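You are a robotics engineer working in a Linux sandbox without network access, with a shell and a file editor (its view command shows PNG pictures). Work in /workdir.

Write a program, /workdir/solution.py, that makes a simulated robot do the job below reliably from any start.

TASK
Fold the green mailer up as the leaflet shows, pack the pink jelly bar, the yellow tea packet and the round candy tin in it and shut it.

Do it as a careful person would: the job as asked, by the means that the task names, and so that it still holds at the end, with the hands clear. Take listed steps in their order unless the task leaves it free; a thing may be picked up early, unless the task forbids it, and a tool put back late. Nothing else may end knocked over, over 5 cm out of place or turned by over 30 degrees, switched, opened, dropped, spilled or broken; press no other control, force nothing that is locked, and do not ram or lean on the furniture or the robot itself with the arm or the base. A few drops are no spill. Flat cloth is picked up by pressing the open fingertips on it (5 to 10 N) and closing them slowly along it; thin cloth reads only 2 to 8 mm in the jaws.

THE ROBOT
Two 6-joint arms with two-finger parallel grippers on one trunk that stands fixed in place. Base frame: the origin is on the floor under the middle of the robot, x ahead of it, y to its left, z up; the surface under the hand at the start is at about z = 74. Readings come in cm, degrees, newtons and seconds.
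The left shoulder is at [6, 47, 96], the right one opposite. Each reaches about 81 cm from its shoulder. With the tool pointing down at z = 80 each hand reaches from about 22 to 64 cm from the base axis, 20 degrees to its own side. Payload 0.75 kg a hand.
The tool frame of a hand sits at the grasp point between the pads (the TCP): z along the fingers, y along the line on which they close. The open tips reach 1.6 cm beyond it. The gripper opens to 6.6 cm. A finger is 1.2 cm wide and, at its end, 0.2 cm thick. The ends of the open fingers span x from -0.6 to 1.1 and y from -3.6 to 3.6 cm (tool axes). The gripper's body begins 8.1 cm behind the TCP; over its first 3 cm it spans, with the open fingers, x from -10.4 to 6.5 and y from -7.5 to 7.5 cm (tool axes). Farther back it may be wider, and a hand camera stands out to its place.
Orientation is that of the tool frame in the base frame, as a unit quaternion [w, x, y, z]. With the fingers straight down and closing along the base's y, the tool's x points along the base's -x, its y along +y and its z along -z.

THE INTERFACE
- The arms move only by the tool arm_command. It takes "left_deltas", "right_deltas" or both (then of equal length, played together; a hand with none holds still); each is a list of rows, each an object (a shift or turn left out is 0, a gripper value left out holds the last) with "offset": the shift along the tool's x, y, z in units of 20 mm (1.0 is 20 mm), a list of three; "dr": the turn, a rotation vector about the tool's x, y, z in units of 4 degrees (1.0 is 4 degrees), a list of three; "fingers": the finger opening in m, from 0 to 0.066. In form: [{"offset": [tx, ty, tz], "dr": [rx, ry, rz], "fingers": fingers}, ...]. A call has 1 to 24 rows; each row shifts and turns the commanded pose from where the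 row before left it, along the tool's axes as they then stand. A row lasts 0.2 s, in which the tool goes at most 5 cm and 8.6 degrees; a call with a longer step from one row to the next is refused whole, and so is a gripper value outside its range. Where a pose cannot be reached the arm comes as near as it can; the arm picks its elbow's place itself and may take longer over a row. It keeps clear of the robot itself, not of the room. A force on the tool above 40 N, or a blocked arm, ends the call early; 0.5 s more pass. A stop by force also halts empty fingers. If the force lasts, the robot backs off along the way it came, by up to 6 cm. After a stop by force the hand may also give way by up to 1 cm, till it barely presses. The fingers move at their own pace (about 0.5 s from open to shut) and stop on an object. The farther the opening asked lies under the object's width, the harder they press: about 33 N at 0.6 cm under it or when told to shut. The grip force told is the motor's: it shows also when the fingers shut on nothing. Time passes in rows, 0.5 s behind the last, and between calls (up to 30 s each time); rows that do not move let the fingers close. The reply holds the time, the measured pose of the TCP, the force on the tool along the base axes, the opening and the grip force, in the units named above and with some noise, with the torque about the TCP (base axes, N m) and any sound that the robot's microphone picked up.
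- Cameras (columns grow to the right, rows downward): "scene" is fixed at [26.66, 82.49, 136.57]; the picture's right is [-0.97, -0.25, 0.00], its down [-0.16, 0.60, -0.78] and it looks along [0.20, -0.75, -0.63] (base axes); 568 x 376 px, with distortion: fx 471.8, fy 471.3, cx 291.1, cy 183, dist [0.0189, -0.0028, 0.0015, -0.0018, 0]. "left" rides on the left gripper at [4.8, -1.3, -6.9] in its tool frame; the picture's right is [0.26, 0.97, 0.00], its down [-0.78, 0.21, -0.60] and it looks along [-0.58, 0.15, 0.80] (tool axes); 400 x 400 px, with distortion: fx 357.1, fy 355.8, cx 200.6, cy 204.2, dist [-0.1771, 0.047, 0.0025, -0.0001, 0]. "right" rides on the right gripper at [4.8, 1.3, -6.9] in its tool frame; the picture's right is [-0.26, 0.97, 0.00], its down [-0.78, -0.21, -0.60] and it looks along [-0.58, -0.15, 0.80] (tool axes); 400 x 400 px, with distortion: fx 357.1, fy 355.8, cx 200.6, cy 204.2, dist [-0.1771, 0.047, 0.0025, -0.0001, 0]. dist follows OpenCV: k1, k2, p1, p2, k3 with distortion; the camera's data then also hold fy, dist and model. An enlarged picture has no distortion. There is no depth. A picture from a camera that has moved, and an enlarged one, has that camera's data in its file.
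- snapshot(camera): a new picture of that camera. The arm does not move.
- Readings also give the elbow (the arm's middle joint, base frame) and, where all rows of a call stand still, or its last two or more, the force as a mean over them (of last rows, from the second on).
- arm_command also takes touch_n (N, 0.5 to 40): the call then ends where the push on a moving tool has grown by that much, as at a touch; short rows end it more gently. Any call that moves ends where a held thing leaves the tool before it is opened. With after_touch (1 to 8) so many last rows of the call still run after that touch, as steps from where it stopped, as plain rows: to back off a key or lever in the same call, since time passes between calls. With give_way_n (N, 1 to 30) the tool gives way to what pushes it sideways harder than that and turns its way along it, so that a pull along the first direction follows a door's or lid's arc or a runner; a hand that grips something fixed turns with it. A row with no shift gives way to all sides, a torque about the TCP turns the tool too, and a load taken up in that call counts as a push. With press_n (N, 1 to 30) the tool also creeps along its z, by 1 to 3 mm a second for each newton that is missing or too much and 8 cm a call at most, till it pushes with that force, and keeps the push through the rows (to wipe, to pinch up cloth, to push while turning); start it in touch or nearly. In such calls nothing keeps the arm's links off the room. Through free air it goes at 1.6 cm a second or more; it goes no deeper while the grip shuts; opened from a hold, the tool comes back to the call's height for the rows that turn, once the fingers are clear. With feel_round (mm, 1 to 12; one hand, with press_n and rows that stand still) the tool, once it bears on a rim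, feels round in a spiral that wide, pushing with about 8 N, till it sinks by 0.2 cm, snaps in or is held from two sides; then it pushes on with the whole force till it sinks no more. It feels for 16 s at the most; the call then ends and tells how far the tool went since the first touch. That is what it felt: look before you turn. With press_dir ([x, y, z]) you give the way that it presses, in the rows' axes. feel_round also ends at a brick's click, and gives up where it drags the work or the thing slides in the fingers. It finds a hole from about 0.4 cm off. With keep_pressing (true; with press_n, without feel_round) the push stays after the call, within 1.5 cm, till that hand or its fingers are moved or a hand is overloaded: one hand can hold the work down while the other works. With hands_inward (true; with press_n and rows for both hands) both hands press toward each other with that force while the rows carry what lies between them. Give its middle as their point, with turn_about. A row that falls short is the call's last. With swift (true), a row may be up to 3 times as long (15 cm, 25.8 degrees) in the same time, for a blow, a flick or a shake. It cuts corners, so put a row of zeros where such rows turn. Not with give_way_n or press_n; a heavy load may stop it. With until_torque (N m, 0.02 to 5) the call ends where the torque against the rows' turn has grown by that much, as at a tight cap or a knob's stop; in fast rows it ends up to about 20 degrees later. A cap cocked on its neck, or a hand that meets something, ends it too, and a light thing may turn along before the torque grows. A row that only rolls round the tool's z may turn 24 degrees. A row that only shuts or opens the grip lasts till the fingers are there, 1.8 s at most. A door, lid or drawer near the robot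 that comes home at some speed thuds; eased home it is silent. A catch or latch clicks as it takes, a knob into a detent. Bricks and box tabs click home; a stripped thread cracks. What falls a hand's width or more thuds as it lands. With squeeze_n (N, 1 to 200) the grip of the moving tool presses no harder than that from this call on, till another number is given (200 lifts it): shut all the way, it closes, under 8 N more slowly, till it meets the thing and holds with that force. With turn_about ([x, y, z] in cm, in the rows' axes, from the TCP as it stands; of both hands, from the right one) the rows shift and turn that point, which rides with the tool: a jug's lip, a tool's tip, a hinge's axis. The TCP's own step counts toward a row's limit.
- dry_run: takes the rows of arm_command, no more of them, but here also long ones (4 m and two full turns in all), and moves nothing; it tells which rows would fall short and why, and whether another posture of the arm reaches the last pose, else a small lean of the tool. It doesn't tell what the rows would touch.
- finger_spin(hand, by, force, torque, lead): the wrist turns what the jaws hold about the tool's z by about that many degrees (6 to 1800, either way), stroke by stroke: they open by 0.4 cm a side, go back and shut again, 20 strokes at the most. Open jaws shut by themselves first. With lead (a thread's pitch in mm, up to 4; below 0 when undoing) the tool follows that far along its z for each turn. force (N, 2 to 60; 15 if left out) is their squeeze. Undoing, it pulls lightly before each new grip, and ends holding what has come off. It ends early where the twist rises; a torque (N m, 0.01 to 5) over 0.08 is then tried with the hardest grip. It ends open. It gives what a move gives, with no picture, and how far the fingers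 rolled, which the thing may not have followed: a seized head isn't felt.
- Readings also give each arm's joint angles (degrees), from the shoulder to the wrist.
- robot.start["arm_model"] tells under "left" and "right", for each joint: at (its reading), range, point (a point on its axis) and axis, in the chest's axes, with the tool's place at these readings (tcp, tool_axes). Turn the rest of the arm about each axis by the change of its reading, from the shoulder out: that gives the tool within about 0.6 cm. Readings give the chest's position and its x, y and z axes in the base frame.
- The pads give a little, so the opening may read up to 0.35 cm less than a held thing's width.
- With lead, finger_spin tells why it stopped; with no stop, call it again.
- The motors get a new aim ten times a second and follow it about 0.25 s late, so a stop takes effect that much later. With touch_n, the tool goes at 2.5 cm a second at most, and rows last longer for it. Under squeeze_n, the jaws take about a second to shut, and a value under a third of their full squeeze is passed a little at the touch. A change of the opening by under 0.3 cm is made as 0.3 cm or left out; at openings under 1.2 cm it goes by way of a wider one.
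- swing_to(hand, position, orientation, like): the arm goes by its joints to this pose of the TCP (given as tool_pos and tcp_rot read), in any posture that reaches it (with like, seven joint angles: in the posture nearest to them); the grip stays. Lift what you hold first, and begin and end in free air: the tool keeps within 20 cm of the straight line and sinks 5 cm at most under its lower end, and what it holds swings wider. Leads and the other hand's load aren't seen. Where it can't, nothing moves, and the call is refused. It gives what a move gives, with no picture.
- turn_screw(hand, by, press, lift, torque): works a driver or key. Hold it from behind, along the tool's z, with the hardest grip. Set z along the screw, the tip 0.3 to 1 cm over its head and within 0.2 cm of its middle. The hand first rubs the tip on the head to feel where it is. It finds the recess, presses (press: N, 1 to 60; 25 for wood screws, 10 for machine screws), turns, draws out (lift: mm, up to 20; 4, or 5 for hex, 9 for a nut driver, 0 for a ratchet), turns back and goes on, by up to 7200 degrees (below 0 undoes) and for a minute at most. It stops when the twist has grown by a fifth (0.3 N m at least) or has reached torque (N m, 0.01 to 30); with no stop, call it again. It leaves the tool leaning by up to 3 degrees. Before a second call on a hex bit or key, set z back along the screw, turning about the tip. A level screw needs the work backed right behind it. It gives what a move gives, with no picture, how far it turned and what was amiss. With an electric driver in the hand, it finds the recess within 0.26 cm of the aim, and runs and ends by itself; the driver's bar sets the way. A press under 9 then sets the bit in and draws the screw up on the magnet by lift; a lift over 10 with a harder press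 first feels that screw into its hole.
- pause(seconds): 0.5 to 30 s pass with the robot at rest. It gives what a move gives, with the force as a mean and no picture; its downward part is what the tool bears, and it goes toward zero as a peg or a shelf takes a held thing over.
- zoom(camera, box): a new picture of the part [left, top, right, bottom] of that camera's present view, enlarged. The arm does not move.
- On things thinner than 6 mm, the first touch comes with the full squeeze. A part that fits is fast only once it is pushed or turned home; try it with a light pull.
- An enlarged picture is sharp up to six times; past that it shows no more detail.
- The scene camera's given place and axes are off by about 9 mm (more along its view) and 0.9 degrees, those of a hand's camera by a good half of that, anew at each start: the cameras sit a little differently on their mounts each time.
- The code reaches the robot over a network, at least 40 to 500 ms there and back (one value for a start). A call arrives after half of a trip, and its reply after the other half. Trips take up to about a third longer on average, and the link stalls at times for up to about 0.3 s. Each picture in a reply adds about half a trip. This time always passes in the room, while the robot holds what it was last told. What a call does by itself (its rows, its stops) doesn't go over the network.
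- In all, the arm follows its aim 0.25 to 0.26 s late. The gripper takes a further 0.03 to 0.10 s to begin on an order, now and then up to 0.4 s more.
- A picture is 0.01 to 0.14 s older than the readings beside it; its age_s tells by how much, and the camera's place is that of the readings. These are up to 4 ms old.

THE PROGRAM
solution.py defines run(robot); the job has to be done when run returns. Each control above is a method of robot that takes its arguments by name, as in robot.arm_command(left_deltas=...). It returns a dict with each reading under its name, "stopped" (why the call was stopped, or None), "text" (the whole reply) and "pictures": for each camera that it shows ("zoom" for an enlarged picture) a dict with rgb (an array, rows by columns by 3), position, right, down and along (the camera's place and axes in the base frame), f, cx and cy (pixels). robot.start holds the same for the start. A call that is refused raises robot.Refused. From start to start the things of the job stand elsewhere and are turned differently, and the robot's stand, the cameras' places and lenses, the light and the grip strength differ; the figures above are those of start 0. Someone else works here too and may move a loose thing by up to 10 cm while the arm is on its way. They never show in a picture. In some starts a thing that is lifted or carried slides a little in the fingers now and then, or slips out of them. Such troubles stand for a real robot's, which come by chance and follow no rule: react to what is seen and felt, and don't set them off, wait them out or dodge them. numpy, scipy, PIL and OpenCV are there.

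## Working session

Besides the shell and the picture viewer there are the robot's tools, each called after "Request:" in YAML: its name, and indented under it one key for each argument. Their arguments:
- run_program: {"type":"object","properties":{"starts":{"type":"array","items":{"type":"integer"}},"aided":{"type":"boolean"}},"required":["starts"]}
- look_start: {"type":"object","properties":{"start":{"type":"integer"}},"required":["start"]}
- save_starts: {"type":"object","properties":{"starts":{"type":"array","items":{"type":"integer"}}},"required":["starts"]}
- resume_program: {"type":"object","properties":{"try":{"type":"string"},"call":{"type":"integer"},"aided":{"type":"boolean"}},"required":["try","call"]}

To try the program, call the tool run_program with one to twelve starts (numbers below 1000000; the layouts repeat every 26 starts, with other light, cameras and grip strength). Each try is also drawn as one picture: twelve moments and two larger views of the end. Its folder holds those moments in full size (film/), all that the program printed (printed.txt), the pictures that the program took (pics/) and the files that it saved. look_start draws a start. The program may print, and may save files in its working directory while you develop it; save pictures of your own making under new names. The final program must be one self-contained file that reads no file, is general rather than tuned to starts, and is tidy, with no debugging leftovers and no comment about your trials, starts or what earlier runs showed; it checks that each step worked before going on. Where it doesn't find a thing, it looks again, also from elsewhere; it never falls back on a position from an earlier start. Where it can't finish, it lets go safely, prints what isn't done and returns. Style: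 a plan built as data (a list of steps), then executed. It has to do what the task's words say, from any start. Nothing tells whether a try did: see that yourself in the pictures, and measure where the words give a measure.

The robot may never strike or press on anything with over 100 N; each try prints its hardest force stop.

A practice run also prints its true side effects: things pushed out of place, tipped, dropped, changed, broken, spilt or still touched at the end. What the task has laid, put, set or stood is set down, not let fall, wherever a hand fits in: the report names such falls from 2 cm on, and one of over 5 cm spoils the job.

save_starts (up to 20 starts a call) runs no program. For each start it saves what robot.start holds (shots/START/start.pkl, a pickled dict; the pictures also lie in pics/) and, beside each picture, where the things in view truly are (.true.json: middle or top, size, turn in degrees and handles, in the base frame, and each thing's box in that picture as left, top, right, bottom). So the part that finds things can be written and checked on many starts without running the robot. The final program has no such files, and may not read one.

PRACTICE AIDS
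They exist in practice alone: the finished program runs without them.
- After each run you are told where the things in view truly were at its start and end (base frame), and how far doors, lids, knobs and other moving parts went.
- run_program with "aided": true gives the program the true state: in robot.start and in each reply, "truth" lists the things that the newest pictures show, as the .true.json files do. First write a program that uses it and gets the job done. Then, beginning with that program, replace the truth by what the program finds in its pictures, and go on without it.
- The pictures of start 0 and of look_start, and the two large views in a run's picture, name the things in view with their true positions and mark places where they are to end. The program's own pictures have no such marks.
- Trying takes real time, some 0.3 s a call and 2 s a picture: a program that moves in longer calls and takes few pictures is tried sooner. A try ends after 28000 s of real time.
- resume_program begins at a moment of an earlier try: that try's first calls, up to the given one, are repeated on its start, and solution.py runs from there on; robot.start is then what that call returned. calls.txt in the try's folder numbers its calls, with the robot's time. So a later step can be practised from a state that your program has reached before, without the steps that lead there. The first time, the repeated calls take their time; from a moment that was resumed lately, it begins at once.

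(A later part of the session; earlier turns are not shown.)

```bash
cd /workdir && cat mk.sh lg.sh && cat src/ops.py && cat src/x_12.py
```

```text
#!/bin/bash
cd /workdir/src; cat arm.py model.py motion.py cell.py vision.py dev.py $1 > ../solution.py
#!/bin/bash
cat /workdir/runs/$1*/log.txt | sed 's/  */ /g; s/\[ /[/g; s/ play / /; s/ t0 / /; s/w0.00.2. //; s/w6.[56]..0 //; s/, 74.[12]\]/]/; s/\.0 / /; s/ *$//' | cut -c1-${2:-200}


# A move is (hand, keys, options). With options None the hand travels through free air to its one key.
def cos(a):
    return np.cos(np.radians(a))


def sin(a):
    return np.sin(np.radians(a))


def to(hand, k):
    return hand, [k], None


def along(hand, keys, **options):
    return hand, list(keys), options


def side_of(hand):
    return 1 if hand == "left" else -1


def holding(hand, k, force, moves):
    """These moves, while a fingertip presses the card down."""
    k = set_on(k, CARD, force)
    return [to(hand, moved(k, 2 * UP)), along(hand, [moved(k), k], step=0.8, rest=True), *moves,
            along(hand, [moved(k), moved(k, 2.2 * UP)], step=1.0)]


def on_wall(end, radius, angle, y, off=0.0):
    """A point by the front (end -1) or back (end 1) wall, off cm outside its plane."""
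    return end * (5.15 + radius * cos(angle) + off * sin(angle)), y, CARD / 2 + radius * sin(angle) - off * cos(angle)


def front_grip(hand, y=4.5, lean=35, wall=98):
    return turned(mirror(key((-5.15, y, 2.8), -90, (0, lean)), side_of(hand)), (-5.15, 0, CARD / 2), (0, wall - 90, 0))


def pinch(hand, k):
    return [to(hand, moved(k, (-0.5, 0, 4.5), opening=4.5)),
            along(hand, [moved(k, (-0.8, 0, 0), opening=4.5), moved(k, opening=2), k, k, k], rest=True)]


def let_go(hand, k):
    return [along(hand, [k, moved(k, (-0.4, 0, 0), opening=4.5), moved(k, (-0.5, 0, 4.5), opening=4.5)])]


def lid_key(a, y=4.8, radius=11.8):
    return key(on_wall(1, radius, a, y), max(18 - a * 1.05, -92), (-15 + min(a, 60) * 0.25, 53 + min(a, 40) * 0.35), OPEN, 1)


def under_lid(grip):
    at = lid_key
    raised = turned(turned(grip, (25.9, 0, 0), (0, 9, 0)), (25.9, -6, 0), (4, 0, 0))
    return [to('left', moved(at(0, 14), 1.5 * UP)), along('right', [raised]),
            along('left', [at(1.5, 14), at(1.5, 9), at(2)]), along('right', [grip])]


def raise_back():
    at = lid_key
    return [along('left', [at(a) for a in (8, 18, 32, 48)], step=2), along('left', [at(a) for a in (63, 75, 88)], step=2),
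            along('left', [at(a, 4) for a in (75, 55, 38)] + [at(36, 15)], step=3)]


def crease_back(rest):
    def at(a, y=3.8):
        return lid_key(a, y, 12.8)

    return [to('left', at(rest - 14, 15)), along('left', [at(rest - 14), at(rest + 5)], step=2),
            along('left', [at(a) for a in (60, 75, 90, 105, 120)], step=2), along('left', [at(a) for a in (132, 140)], step=2),
            along('left', [at(147)], step=2),
            along('left', [at(a) for a in (125, 105, 85, 66)] + [at(66, 15)], step=3)]


HOLD_BACK = key((-1, -2.5, 0), 180, (-12, -38))
HOLD_STRIP = key((0, -15.5, 0), 90, (0, -42), OPEN)


def on_ear(end, wall, angle, radius, height):
    """A point in the plane of the left ear of the front (end -1) or back (end 1) wall."""
    return on_wall(end, height, wall, 8 + radius * cos(angle), -radius * sin(angle))


def fold_back_ear(hand, wall=78):
    def at(angle, radius, lean):
        return mirror(key(on_ear(1, wall, angle, radius, 1.3), -50, lean), side_of(hand))

    return [to(hand, at(-25, 5.5, (5, 42))),
            along(hand, [at(-20, 3.6, (5, 42)), at(10, 3.4, (0, 42)), at(45, 3.4, (-8, 40)), at(80, 3.4, (-15, 37))], step=1.2),
            along(hand, [at(110, 3.5, (-20, 35)), at(135, 3.6, (-22, 34))], step=1.2), along(hand, [at(150, 3.6, (-22, 34))], step=1.2),
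            along(hand, [at(120, 4.2, (-20, 35)), at(85, 4.5, (-15, 37)), at(65, 5.5, (-15, 37))], step=2)]


def fold_front_ear(hand, wall=83):
    def at(angle, radius):
        return mirror(key(on_ear(-1, wall, angle, radius, 1.8), -70, (4, 36)), side_of(hand))

    return [to(hand, at(-35, 5)),
            along(hand, [at(-28, 3.4), at(10, 3.2), at(45, 3.2), at(80, 3.2)], step=1.2),
            along(hand, [at(110, 3.3), at(135, 3.3)], step=1.2), along(hand, [at(148, 3.3)], step=1.2),
            along(hand, [at(120, 3.5), at(85, 3.8), at(60, 4.5)], step=2)]


def rock(hand, grip, side, top=55):
    def at(angle):
        return turned(moved(grip, -0.2 * UP * (angle > 0)), (0, side * 8.33, 0), (-side * angle, 0, 0))

    return [along(hand, [at(a) for a in np.linspace(0, top, 7)[1:]], step=2), along(hand, [at(a) for a in np.linspace(top, 0, 5)[1:]], step=3)]


def roll_strip(hand):
    def at(y, z, lean, opening=0):
        return mirror(key((-0.8, y, z), -174 + 1.8 * lean, (-4 - lean / 8, lean), opening, 1), side_of(hand))

    def low(angle, radius, lean):
        return at(8.33 + radius * cos(angle), 0.15 + radius * sin(angle), lean)

    def high(angle, radius, lean, opening=0):
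        return at(8.0 + radius * cos(angle), 5.95 + radius * sin(angle), lean, opening)

    return [to(hand, low(9, 14, 40)),
            along(hand, [low(10, 10.5, 40), low(25, 10, 42), low(45, 9.8, 40), low(65, 9.6, 35), low(85, 9.6, 28)], step=2),
            along(hand, [high(110, 3.8, 24), high(135, 3.8, 15), high(155, 3.8, 8), high(172, 3.6, 0)], step=1.2),
            along(hand, [high(172, 3.6, 0, 4.8)] * 2),
            along(hand, [high(200, 3.9, 0, 5.0), high(225, 4.2, 0, 4.2)], step=0.8),
            along(hand, [high(245, 4.3, 0, 2.9), at(7.3, 1.9, 0, 1.4)], step=0.8),
            along(hand, [at(7.45, 1.9, 0, 0.6)] * 3),
            along(hand, [at(6.2, 1.9, 0, 3.6), at(6.2, 8, 0, 3.6)], step=2)]
def run(robot):
    c = Lab(robot, 6, ('031_start6', 62)); c.look()
    if LOCAL: c.park('left')
    c.play(holding('right', HOLD_STRIP, 16, crease_back(c.folds['back']))); c.look()
    if c.folds['back'] < 60: return
    G = front_grip('right', 5.5, 46, 83)
    c.park('left')
    c.play(pinch('right', G)); c.drag('right', (40, 18, 5)); c.look()
    c.play(fold_back_ear('left') + fold_front_ear('left') + let_go('right', G)); c.park('right'); c.look(); c.zoom()
    if min(c.folds['left back ear'], c.folds['left front ear']) < 60: return
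    H = front_grip('left', 0, 0, 88)
    c.play(pinch('left', H)); c.drag('left', (42, 13, 0)); c.play(rock('left', H, 1)); c.drag('left', (44, 15, -5))
    c.play(let_go('left', H)); c.park('left'); c.look(); c.zoom()
    if c.folds['left outer'] < 15: return
    c.play(pinch('right', G)); c.look()
    c.play(roll_strip('left')); c.park('left'); c.play(let_go('right', G)); c.zoom()
```

```bash
cd /workdir && cat src/cell.py src/motion.py
```

```text
# A key is one pose of a hand in the mailer's frame: the place of a fingertip (finger -1 or 1; 0 is midway between
# them), the hand's roll and lean, the opening, and the force with which the tip pushes.
POINT, ROLL, LEAN, OPENING, FINGER, PUSH = slice(0, 3), 3, slice(4, 6), 6, 7, slice(8, 11)
OPEN = 6.6


def key(point, roll=0, lean=(0, 0), opening=0, finger=0, push=(0, 0, 0)):
    return np.array([*point, roll, *lean, opening, finger, *push], float)


def moved(k, shift=(0, 0, 0), push=(0, 0, 0), opening=None):
    return key(k[POINT] + shift, k[ROLL], k[LEAN], k[OPENING] if opening is None else opening, k[FINGER], push)


def mirror(k, side):
    return k * [1, side, 1, side, 1, side, 1, side, 1, side, 1]


def key_pose(k):
    R = tool_axes(k[ROLL], k[LEAN])
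    return frame(R, k[POINT] - R @ (TIP + [0, k[FINGER] * k[OPENING] / 2, 0]))


def turned(k, point, turn):
    """The key turned about a point by a rotation vector (degrees)."""
    R = rot(np.radians(turn))
    axes = R @ tool_axes(k[ROLL], k[LEAN])
    lean = np.degrees(np.arccos(min(-axes[2, 2], 1))) * unit(1e-9 - axes[:2, 2])
    rest = tool_axes(k[ROLL], lean).T @ axes
    return key(point + R @ (k[POINT] - point), k[ROLL] - np.degrees(np.arctan2(rest[1, 0], rest[0, 0])), lean,
               k[OPENING], k[FINGER], k[PUSH])


def set_on(k, level, force=0):
    """The key raised or lowered till the fingers bear on this level."""
    lowest = apply(key_pose(k), np.vstack(hand_hulls("left", k[OPENING])[:2]))[:, 2].min()
    return moved(k, (0, 0, level - lowest), (0, 0, -force))


def between(a, b, step, turn):
    count = int(max(np.linalg.norm(b[POINT] - a[POINT]) / step, gap(key_pose(a), key_pose(b))[1] / turn,
                    abs(b[ROLL] - a[ROLL]) / turn, abs(b[OPENING] - a[OPENING]) / 1.6,
                    np.abs(b[PUSH] - a[PUSH]).max() / 6)) + 1
    return [a + (b - a) * (k + 1) / count for k in range(count)]


def standing(place):
    """The mailer's frame for a place on the table (x, y, heading)."""
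    return frame(rz(np.radians(place[2])), (*place[:2], TABLE_Z))


def other(hand):
    return HANDS[hand == "left"]


class Cell:
    """Both arms, what is known of the things on the table, and moves among them."""

    HOME = {"left": frame(tool_axes(0), (28, 42, 100)), "right": frame(tool_axes(0), (28, -30, 100))}

    def __init__(self, robot):
        self.robot = robot
        self.arms = Arms(robot)
        self.box = np.eye(4)
        self.folds = {}
        self.things = {}
        self.keys = {}
        self.leaflet_x = 59.0

    def obstacles(self, hand):
        frames = panel_frames(self.folds, self.box)
        arm = self.arms[other(hand)]
        elbow, wrist, pose = arm.kin.links(arm.q + arm.offset)
        forearm = np.linspace(wrist, elbow, 12)[:, None] + 4 * np.vstack([np.eye(3), -np.eye(3)])
        body = apply(pose, hand_shape(arm.hand, round(arm.opening))[2])
        return np.vstack([apply(frames[name], points) for name, points in CARD_POINTS.items()]
                         + [body, forearm.reshape(-1, 3), *self.things.values()])

    def clearance(self, hand, pose, opening, cloud):
        planes, corners, _ = hand_shape(hand, round(2 * opening) / 2)
        local = apply(inverse(pose), cloud)
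        local = local[(np.abs(local - [-2.5, 0, -9]) < [13, 11, 14]).all(axis=1)]
        x, _, z = apply(pose, corners).T
        gaps = [3.0, z.min() - TABLE_Z, (self.leaflet_x + 0.3 * (z - TABLE_Z) - x).min()]
        if len(local):
            gaps += [(local @ part[:, :3].T + part[:, 3]).max(axis=1).min() for part in planes]
        return min(gaps)

    def route(self, hand, goal, opening):
        """Joint paths through free air from where the hand is to a pose: away, across, and in."""
        arm, cloud = self.arms[hand], self.obstacles(hand)
        ends = [arm.q + arm.offset, arm.kin.solve(goal)]
        if not arm.allows(ends[1], opening):
            raise Trouble(f"the {hand} hand does not reach")
        openings = [arm.opening, opening]

        def stretch(a, b):
            fine = [arm.kin.pose(a + (b - a) * t) for t in np.linspace(0, 1, 5)]
            count = int(4 * max(max(d / 3.8, t / 7.6) for d, t in map(gap, fine, fine[1:]))) + 1
            return list(np.linspace(a, b, count + 1)[1:])

        def free(a, b, widths, margins):
            count = 2 * len(stretch(a, b))
            for t in np.random.default_rng(0).permutation(count) + 1:
                q = a + (b - a) * t / count
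                margin = margins[0] + (margins[1] - margins[0]) * t / count
                if any(not arm.allows(q, w) or self.clearance(hand, arm.kin.pose(q), w, cloud) < margin for w in widths):
                    return False
            return True

        gates = []
        for q, width in zip(ends, openings):
            pose = arm.kin.pose(q)
            near = min(self.clearance(hand, pose, width, cloud) - 0.3, 1.2)
            inward = unit((arm.kin.shoulder - pose[:3, 3]) * [1, 1, 0])
            shifts = [UP * up - pose[:3, 2] * back + inward * pull
                      for up, back, pull in product((0, 2.5, 6, 11, 17), (0, 3, 8), (0, 6))]
            tries = [(np.linalg.norm(s), arm.kin.solve(frame(pose[:3, :3], pose[:3, 3] + s))) for s in shifts]
            gates.append([(cost, gate) for cost, gate in tries
                          if arm.allows(gate, width) and free(q, gate, [width], (min(near, 0.3), 1.2))])
        pairs = sorted(product(*gates), key=lambda pair: pair[0][0] + pair[1][0])
        for middle in ([], [arm.kin.solve(self.HOME[hand])]):
            for (_, first), (_, last) in pairs:
                stops = [first, *middle, last]
                if all(free(a, b, set(openings), (1.2, 1.2)) for a, b in zip(stops, stops[1:])):
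                    away = stretch(ends[0], first) if first is not ends[0] else []
                    across = sum((stretch(a, b) for a, b in zip(stops, stops[1:])), [])
                    path = away + across + stretch(last, ends[1])
                    return [arm.kin.pose(q) for q in path], [openings[0]] * len(away) + [opening]
        raise Trouble(f"the {hand} hand finds no free way")

    def reach(self, hand, pose, opening):
        path, openings = self.route(hand, pose, opening)
        self.arms.play({hand: path}, {hand: openings}, free=True)

    def travel(self, hand, k):
        self.reach(hand, self.box @ key_pose(k), k[OPENING])
        self.keys[hand] = k

    def park(self, hand, opening=OPEN):
        self.reach(hand, self.HOME[hand], opening)

    def follow(self, hand, keys, step=1.5, turn=7.5, grip=None, rest=False, **options):
        """Move from the hand's last key through these, pushing as they say."""
        rows = []
        for k in keys:
            rows += between(self.keys[hand], k, step, turn)
            self.keys[hand] = k
        self.arms.play({hand: [self.box @ key_pose(k) for k in rows]},
                       {hand: [k[OPENING] for k in rows] if grip is None else grip},
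                       {hand: [(apply(self.box, k[POINT]), self.box[:3, :3] @ k[PUSH]) for k in rows]}, rest, **options)

    def play(self, moves):
        for hand, keys, options in moves:
            if options is None:
                self.travel(hand, keys[0])
            else:
                self.follow(hand, keys, **options)

    def room(self, moves, places, detail=False):
        """For each place of the mailer (x, y, heading), the least room (cm) that these moves would have."""
        boxes = np.array([standing(place) for place in places])

        def placed(points):
            x, y = (boxes[:, :2, :2] @ points[:, :2].T + places[:, :2, None]).transpose(1, 0, 2)
            return x, y, points[:, 2] + TABLE_Z

        def off_board(x, y, z):
            u, v = (np.abs(row[0] * x + row[1] * y + row[3]) for row in inverse(self.board)[:2])
            return np.minimum(np.maximum(np.maximum(u - 6, v - 12.5), z - TABLE_Z - 1),
                              np.maximum(np.maximum(u - 4, v - 11), z - TABLE_Z - 2.8)).min(axis=1)

        frames = panel_frames(self.folds)
        x, y, z = placed(np.vstack([apply(frames[name], np.insert(PANELS[name][3], 2, 0, axis=1)) for name in NAMES]))
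        rooms = {'card-body': np.maximum(x - 17.5, z - 84).min(axis=1), 'card-leaflet': (self.leaflet_x + 0.3 * (z - TABLE_Z) - x).min(axis=1) + 1,
                 'card-board': off_board(x, y, z) - 0.5, 'edge': places[:, 0] - self.table_x - 3}
        for hand in HANDS:
            arm = self.arms[hand]
            keys = []
            for mover, stops, options in moves:
                for k in stops if mover == hand else ():
                    keys += [k] if options is None or not keys else between(keys[-1], k, 6, 15)
            keys = np.array(keys)
            if not len(keys):
                continue
            poses = np.array([key_pose(k) for k in keys])
            q, spare = arm.kin.solve_all(boxes[:, None] @ poses)
            q = np.degrees(q - arm.offset)
            rooms[hand + '-reach'] = (spare.min(axis=1) - 1) / 1.5
            rooms[hand + '-roll'] = (170 - np.abs(q[..., [3, 5]]).max(axis=(1, 2))) / 5
            rooms[hand + '-pitch'] = np.minimum(q[..., 4] - 8, 120 - q[..., 4]).min(axis=1) / 3
            points = np.vstack([apply(pose, hand_shape(hand, round(k[OPENING]))[1]) for pose, k in zip(poses, keys)])
            x, y, z = placed(points[points[:, 2] < 14])
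            rooms[hand + '-body'] = np.maximum(x - 18.4, z - 84.4).min(axis=1)
            rooms[hand + '-leaflet'] = (self.leaflet_x + 0.3 * (z - TABLE_Z) - x).min(axis=1)
            rooms[hand + '-board'] = off_board(x, y, z)
            pressing = keys[keys[:, PUSH][:, 2] < 0]
            if len(pressing):
                rooms[hand + '-edge'] = placed(pressing[:, POINT])[0].min(axis=1) - self.table_x + 1
        return rooms if detail else np.min(list(rooms.values()), axis=0)

    def place(self):
        return np.array([*self.box[:2, 3], np.degrees(np.arctan2(self.box[1, 0], self.box[0, 0]))])

    def slide(self, place):
        """Press the flat blank with a fingertip of each hand and draw it to a place."""
        start = self.place()
        places = np.linspace(start, place, int(np.linalg.norm((place - start) / [1.2, 1.2, 4])) + 2)
        for step in places[1:-1]:
            x = apply(standing((0, 0, step[2])), np.vstack(list(CARD_POINTS.values())))[:, 0]
            step[0] = min(max(step[0], 17.5 - x.min()), self.leaflet_x + 0.3 - x.max())
        paths = {}
        for hand, side, lean in (("left", 1, 10), ("right", -1, 30)):
            arm = self.arms[hand]
            for x, y in ((0, 11), (3, 11), (8, 10), (0, 17), (15, 6)):
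                k = set_on(key((0, 0, 0), 0, (5, side * lean)), CARD)
                points = np.array([apply(standing(step), (x, side * y, 0)) for step in places])
                points += 0.03 * (points - points[0])
                poses = [frame(p=point) @ key_pose(k) for point in points]
                if points[:, 0].min() > self.table_x + 1.5 and all(arm.allows(arm.kin.solve(pose), 0) for pose in poses):
                    paths[hand] = poses, points
                    break
            else:
                raise Trouble(f"the {hand} hand finds no place to draw the mailer by")
        for hand, (poses, _) in paths.items():
            self.reach(hand, frame(p=2 * UP) @ poses[0], 0)
        hands = list(paths)

        def go(rows, forces):
            self.arms.play(rows, None, {hand: [(apply(pose, TIP), force) for pose, force in zip(rows[hand], forces[hand])]
                                        for hand in hands}, rest=False)

        go({hand: [frame(p=UP) @ paths[hand][0][0]] + [paths[hand][0][0]] * 4 for hand in hands},
           {hand: np.outer((0, 0, 5, 9, 9), -UP) for hand in hands})
        rows = {hand: paths[hand][0][1:] for hand in hands}
        pulls = {hand: [4 * unit(step + 1e-6) - 9 * UP for step in np.diff(paths[hand][1], axis=0)] for hand in hands}
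        for _ in range(3):
            go(rows, pulls)
            misses = {hand: (apply(paths[hand][0][-1], TIP) - apply(self.arms[hand].true, TIP)) * [1, 1, 0] for hand in hands}
            if max(map(np.linalg.norm, misses.values())) < 0.4:
                break
            rows = {hand: [frame(p=misses[hand]) @ rows[hand][-1]] * 3 for hand in hands}
            pulls = {hand: pulls[hand][-1:] * 3 for hand in hands}
        go({hand: [frame(p=up * UP) @ self.arms[hand].true for up in (0, 0, 1, 2)] for hand in hands},
           {hand: np.outer((6, 0, 0, 0), -UP) for hand in hands})
        self.box = standing(place)

    def drag(self, hand, place):
        """Draw the mailer to a place with the hand that grips it."""
        start = self.place()
        places = np.linspace(start, place, int(np.linalg.norm((place - start) / [1.5, 1.5, 5])) + 2)
        grip = key_pose(moved(self.keys[hand], 0.3 * UP))
        self.arms.play({hand: [standing(step) @ grip for step in places] + [standing(place) @ key_pose(self.keys[hand])]})
        self.box = standing(place)

    def stage(self, moves, headings=(-40, 10)):
        """Bring the mailer to where these moves have room."""
        places = np.array(list(product(np.arange(29, 45, 0.7), range(4, 28), range(headings[0], headings[1] + 1, 5))), float)
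        rooms = self.room(moves, places)
        wanted = min(rooms.max(), 2.5)
        for attempt in range(5):
            if self.room(moves, self.place()[None])[0] > min(wanted - 0.5, 1.2) - 0.15 * attempt:
                return
            effort = np.linalg.norm((places - self.place()) / [1, 1, 5], axis=1)
            self.slide(places[np.argmax(np.minimum(rooms, wanted) - 0.03 * effort)])
            self.look()
        raise Trouble("the mailer does not come to a place with room")


class Trouble(Exception):
    """A step did not work and cannot be repeated."""


class Stopped(Trouble):
    """A move was cut short."""


def off_body(hand, pose, opening, margin=0.0):
    x, _, z = apply(pose, hand_shape(hand, np.ceil(opening))[2]).T
    return not np.any((x < 17.8 + margin) & (z < 83.8 + margin))


class Arm:
    """Keeps track of one arm's commanded pose and aims past each joint's friction and sag."""

    def __init__(self, hand, start):
        self.hand = hand
        self.kin = Kinematics(hand, start)
        self.trim = np.zeros((2, 6))
        self.way = np.zeros(6)
        self.offset = np.zeros(6)
        self.read(start)
        self.aim = self.pose.copy()
        self.opening = 6.6
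        self.goal = None

    def read(self, reply):
        w, x, y, z = reply[self.hand + "_tcp_rot"]
        self.pose = frame(Rotation.from_quat([x, y, z, w]).as_matrix(), reply[self.hand + "_tool_pos"])
        self.q = self.kin.joints(reply[self.hand + "_joint angles"])
        solved = self.kin.solve(self.pose)
        if solved is not None and np.abs(solved - self.q).max() < np.radians(0.4):
            self.q = (self.q + 2 * solved) / 3
        self.width = reply[self.hand + "_gripper_width"]
        self.force = np.array(reply[self.hand + "_force"])

    @property
    def true(self):
        return self.kin.pose(self.q + self.offset)

    def solve(self, pose):
        q = self.kin.solve(pose)
        return None if q is None else q - self.offset

    def allows(self, q, opening):
        """Whether the robot takes an aim for these true joint angles: in range and clear of its own body."""
        if q is None or np.abs(q[[3, 5]] - self.offset[[3, 5]]).max() > np.radians(170) or q[4] > np.radians(120):
            return False
        return off_body(self.hand, self.kin.pose(q - self.offset), opening, 0.6)

    def lead(self, q, way):
        """How far the command must lie ahead of the joints for them to move this way (0: to rest)."""
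        reach = np.hypot(*(self.kin.links(q)[1] - self.kin.shoulder)[:2])
        rising = np.radians([0.2, -0.15, 0.12, 0.2, 0.2, 0.2]) + self.trim[0]
        falling = np.radians([-0.18, -0.1 - 0.044 * reach, -0.7, -0.18, -0.33, -0.22]) + self.trim[1]
        return (rising + falling) / 2 + way * (rising - falling) / 2

    def commands(self, last, path, rest):
        """Commanded poses that make the joints follow a path of joint angles."""
        aims = []
        for q in path:
            step = q - last
            moving = np.abs(step) > np.radians(0.03)
            self.way = np.where(moving, np.sign(step), self.way)
            last = np.where(moving, q, last)
            aims.append(self.kin.pose(q + self.lead(q, self.way)))
        if rest:
            aims += [aims[-1]] * 2 + [self.kin.pose(path[-1] + self.lead(path[-1], 0.4 * self.way))]
        return aims

    def learn(self, start, goal):
        """After a move through free air: take over part of what the joints have missed."""
        for j in np.flatnonzero(np.abs(self.q - start) > np.radians(0.15)):
            miss = np.clip(goal[j] - self.q[j], -0.006, 0.006)
            self.trim[0 if self.way[j] > 0 else 1, j] += 0.3 * miss
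        self.trim = np.clip(self.trim, -0.01, 0.01)

    def row(self, aim, opening):
        shift = self.aim[:3, :3].T @ (aim[:3, 3] - self.aim[:3, 3])
        turn = np.degrees(rotvec(self.aim[:3, :3].T @ aim[:3, :3]))
        self.aim = aim
        return {"offset": (shift / 2).tolist(), "dr": (turn / 4).tolist(), "fingers": float(opening) / 100}


class Arms:
    """Plays paths of tool poses, as the motors read them, on one or both arms."""

    def __init__(self, robot):
        self.robot = robot
        self.arm = {hand: Arm(hand, robot.start) for hand in HANDS}
        self.text = ""

    def __getitem__(self, hand):
        return self.arm[hand]

    def take(self, reply):
        for arm in self.arm.values():
            arm.read(reply)
        self.text += reply["text"]
        return reply

    def swing(self, hand, pose):
        """Go by the joints; this also sets the commanded pose to a known value."""
        x, y, z, w = Rotation.from_matrix(pose[:3, :3]).as_quat()
        arm = self.arm[hand]
        like = np.insert(np.degrees(arm.kin.solve(pose)) * arm.kin.sense, 2, 0.0)
        self.take(self.robot.swing_to(hand=hand, position=pose[:3, 3].tolist(), orientation=[w, x, y, z],
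                                      like=like.tolist()))
        arm.aim, arm.goal = pose.copy(), None

    def play(self, paths, openings=None, pushes=None, rest=True, free=False, **options):
        """Each path has one pose a row; openings (cm) are one value or one a row."""
        count = max(len(path) for path in paths.values())
        aims, grips, joints, before = {}, {}, {}, {}
        for hand, path in paths.items():
            arm = self.arm[hand]
            joints[hand] = [arm.solve(pose) for pose in list(path) + [path[-1]] * (count - len(path))]
            if any(q is None for q in joints[hand]):
                raise Trouble(f"the {hand} hand does not reach")
            for k, (point, force) in enumerate((pushes or {}).get(hand, [])):
                if np.any(force):
                    joints[hand][k] = joints[hand][k] + arm.kin.give(joints[hand][k] + arm.offset, point, force)
            joints[hand][len(path):] = [joints[hand][len(path) - 1]] * (count - len(path))
            before[hand] = arm.q if arm.goal is None else arm.goal
            arm.goal = joints[hand][-1]
            aims[hand] = arm.commands(before[hand], joints[hand], rest)
            grip = list(np.atleast_1d((openings or {}).get(hand, arm.opening)))
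            grips[hand] = grip + [grip[-1]] * (len(aims[hand]) - len(grip))
            if not all(off_body(hand, aim, width) for aim, width in zip(aims[hand], grips[hand])):
                arm.goal = None
                raise Trouble(f"the {hand} hand would meet the robot")
            arm.opening = grip[-1]
        rows = {hand: [] for hand in paths}
        for k in range(len(next(iter(aims.values())))):
            starts = {hand: self.arm[hand].aim for hand in paths}
            parts = int(max(max(d / 4.8, a / 8.3) for d, a in (gap(starts[h], aims[h][k]) for h in paths))) + 1
            for part in range(1, parts + 1):
                for hand in paths:
                    rows[hand].append(self.arm[hand].row(blend(starts[hand], aims[hand][k], part / parts), grips[hand][k]))
        total = len(next(iter(rows.values())))
        for chunk in np.array_split(np.arange(total), (total + 23) // 24):
            deltas = {hand + "_deltas": [rows[hand][k] for k in chunk] for hand in paths}
            reply = self.take(self.robot.arm_command(**deltas, **options))
            if reply["stopped"] or "out of reach" in reply["text"]:
                for hand in paths:
                    self.arm[hand].aim, self.arm[hand].goal = self.arm[hand].pose.copy(), None
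                raise Stopped(reply["stopped"] or "a hand fell short")
        if free:
            for hand in paths:
                self.arm[hand].learn(before[hand], joints[hand][-1])
        return reply


def line(A, B, step=3.0, turn=7.0):
    """Poses from A (left out) to B, at most step cm and turn degrees apart."""
    distance, angle = gap(A, B)
    count = int(max(distance / step, angle / turn)) + 1
    return [blend(A, B, (k + 1) / count) for k in range(count)]


def tool_axes(roll, lean=(0, 0)):
    """Fingers down with the hand's camera looking along the bearing roll (degrees); lean then moves
    the wrist over by so many degrees toward x and y."""
    return rot(np.radians([-lean[1], lean[0], 0])) @ rz(np.radians(roll)) @ np.diag([-1.0, 1.0, -1.0])
```

```bash
cd /workdir && ./mk.sh "ops.py x_12.py" && cat src/dev.py && wc -l src/*.py
```

```text
import pickle, sys
LOG = []
LOCAL = False


class Spy:
    """Development only: records every call."""
    def __init__(self, robot):
        self.r = robot
        self.start = robot.start
        self.Refused = robot.Refused
        self.last = robot.start
        self.n = 0

    def __getattr__(self, name):
        def call(**kw):
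            r = getattr(self.r, name)(**kw)
            self.n += 1
            if name != 'dry_run': self.last = r
            if LOCAL: return r
            with open('text.txt', 'a') as f: print('---', self.n, name, {k: (len(v) if k.endswith('deltas') else v) for k, v in kw.items()}, r.get('stopped'), '\n' + r['text'], file=f)
            return r
        return call


def truth_box(truth):
    th = {t['name']: t for t in truth}
    m = th['green mailer']
    a = np.radians(m['yaw'] + 90)
    return frame(rz(a), [m['centre'][0], m['centre'][1], TABLE_Z])


def angles(truth):
    return {t['name'][13:]: t['now'] for t in truth if 'now' in t}


def say(*a):
    with open('log.txt', 'a') as f:
        print(*a, file=f)


def fine_box(truth):
    P = []; Q = []
    ref = {'back wall': (5.15, 0), 'front wall': (-5.15, 0)}
    for n, s in (('left', 1), ('right', -1)):
        ref.update({n + ' outer wall': (0, s * 8.33)})
    for t in truth:
        if t['name'][13:] in ref: P.append(ref[t['name'][13:]]); Q.append(t['pivot'][:2])
    if len(P) < 3:
        return truth_box(truth)
    P = np.array(P); Q = np.array(Q); p = P - P.mean(0); q = Q - Q.mean(0)
    a = np.arctan2((p[:, 0] * q[:, 1] - p[:, 1] * q[:, 0]).sum(), (p * q).sum())
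    return frame(rz(a), [*(Q.mean(0) - rz(a)[:2, :2] @ P.mean(0)), 74])


def brief(truth):
    m = [t for t in truth if t['name'] == 'green mailer']
    s = ' '.join(''.join(w[0] for w in k.split()) + f'={v:.0f}' for k, v in sorted(angles(truth).items()) if abs(v) >= 1)
    return (f"{m[0]['centre']} {m[0]['yaw']} t{m[0]['tilt']} " if m else '') + s


def zoom_at(robot, cam, p, size):
    d = np.array(p) - cam['position']; z = d @ cam['along']
    u = cam['cx'] + cam['f'] * d @ cam['right'] / z; v = cam['cy'] + cam['f'] * d @ cam['down'] / z
    w = size / 2 * cam['f'] / z
    return robot.zoom(camera='scene', box=[int(max(u - w, 0)), int(max(v - w * .66, 0)), int(min(u + w, 568)), int(min(v + w * .66, 376))])


TRUTHNAME = {'front wall': 'front', 'back wall': 'back', 'lid': 'lid', 'flap': 'flap', 'tuck flap': 'flap'}
for s_ in ('left', 'right'):
    TRUTHNAME.update({s_ + ' front ear': s_ + ' front ear', s_ + ' back ear': s_ + ' back ear', s_ + ' lid wing': s_ + ' wing', s_ + ' outer wall': s_ + ' outer', s_ + ' wall top': s_ + ' top', s_ + ' inner wall': s_ + ' inner'})


class Lab(Cell):
    """Development only: uses the true state, logs, and saves its state for resuming."""
    OFFSETS = {6: ([-0.2, -0.6, 0.6, 0.3, -0.2, 1.9], [-0.1, -0.3, 0.4, 1, -0.6, 2.3]),
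               1: ([-0.2, 0.8, -1.1, 0.7, 1.4, -2.0], [-1.6, -0.3, 0.1, 4.8, 0.4, 2.4])}

    def __init__(self, robot, start, resume=None):
        np.set_printoptions(precision=2, suppress=True, linewidth=200)
        super().__init__(Spy(robot)); A = self.arms
        self.states = {}
        self.board, self.table_x, self.leaflet_x = frame(rz(np.radians(-78)), (38.3, -24, 74)), 20, 59
        if resume and not LOCAL:
            self.states = pickle.load(open(f'/workdir/runs/{resume[0]}/state.pkl', 'rb'))
            self.cam, self.box, arms, self.keys, *rest = self.states[resume[1]]
            if rest: self.folds = rest[0]
            self.robot.n = resume[1]
            for h in HANDS:
                A[h].aim, A[h].way, A[h].trim, A[h].opening, A[h].offset, A[h].goal = arms[h]
        else:
            self.cam = {k: v for k, v in robot.start['pictures']['scene'].items() if k != 'rgb'}
            if LOCAL: start = None
            for h, o in zip(HANDS, self.OFFSETS.get(start, ([0] * 6, [0] * 6))): A[h].offset = np.radians(o)
            for h in HANDS: A.swing(h, frame(A[h].pose[:3, :3], A[h].pose[:3, 3] + [0, 0, 1.0]))
            self.look()

    def save(self):
        A = self.arms
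        if LOCAL: return
        self.states[self.robot.n] = (self.cam, self.box, {h: (A[h].aim.copy(), A[h].way.copy(), A[h].trim.copy(), A[h].opening, A[h].offset, A[h].goal) for h in HANDS}, dict(self.keys), dict(self.folds))
        pickle.dump(self.states, open('state.pkl', 'wb'))

    def look(self):
        t = self.robot.last['truth']
        self.box = fine_box(t); self.folds.update({TRUTHNAME[k]: v for k, v in angles(t).items()})

    def log(self, h, tag=''):
        r = self.robot.last; self.folds.update({TRUTHNAME[k]: v for k, v in angles(r['truth']).items()}); self.save()
        w = self.arms[h].width / 2; T = inverse(self.box) @ self.arms[h].true; f = self.keys[h][FINGER] if h in self.keys else 0
        say(self.robot.n, r['time'], tag, h[0], apply(T, TIP + [0, f * w, 0]), f'w{2*w:.2f}/{r[h + "_gripper_force"]:.0f}', np.round(self.box[:3, :3].T @ self.arms[h].force).astype(int), brief(r['truth']), r.get('touch', ''), 'CLICK' if 'click' in r['text'] else '')
        if LOCAL: self.robot.r.snap(f'{self.robot.n} {tag}')

    def zoom(self, p=(0, 0, 3), size=35):
        r = zoom_at(self.robot, self.cam, apply(self.box, p), size); self.save()
        return r

    def follow(self, hand, keys, *a, **kw):
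        tag = sys._getframe(1).f_code.co_name
        try: super().follow(hand, keys, *a, **kw)
        except Stopped as e: self.log(hand, 'STOP ' + str(e)); say(self.robot.last['text'][-400:]); raise
        self.log(hand, tag)

    def travel(self, hand, k):
        super().travel(hand, k); self.log(hand, 'to')

    def park(self, hand, *a):
        super().park(hand, *a); self.log(hand, 'park')

    def slide(self, place):
        say('slide', self.place(), '->', place); super().slide(np.array(place, float)); self.log('left', 'slid')

    def drag(self, hand, place):
        super().drag(hand, np.array(place, float)); self.log(hand, 'dragged')

    def best(self, moves, headings=(-40, 30), ys=(4, 28)):
        places = np.array(list(product(np.arange(25, 45, 1.), range(*ys, 2), range(headings[0], headings[1] + 1, 5))), float)
        r = self.room(moves, places)
        for k in np.argsort(-r)[:1]: say(places[k], {n: round(float(v[0]), 1) for n, v in self.room(moves, places[k][None], True).items() if v[0] < 4})

    def do(self, moves, **kw):
        self.look(); self.stage(moves, **kw); self.play(moves); self.look()
  124 src/arm.py
  269 src/cell.py
  144 src/dev.py
   52 src/ident.py
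    5 src/kin0.py
  147 src/model.py
  167 src/motion.py
  129 src/ops.py
  116 src/vision.py
   43 src/x_1.py
   44 src/x_10.py
    8 src/x_11.py
   16 src/x_12.py
   42 src/x_2.py
   38 src/x_3.py
   43 src/x_4.py
   22 src/x_5.py
   16 src/x_6.py
   10 src/x_7.py
   25 src/x_8.py
   14 src/x_9.py
   44 src/x_cal.py
 1518 total
```

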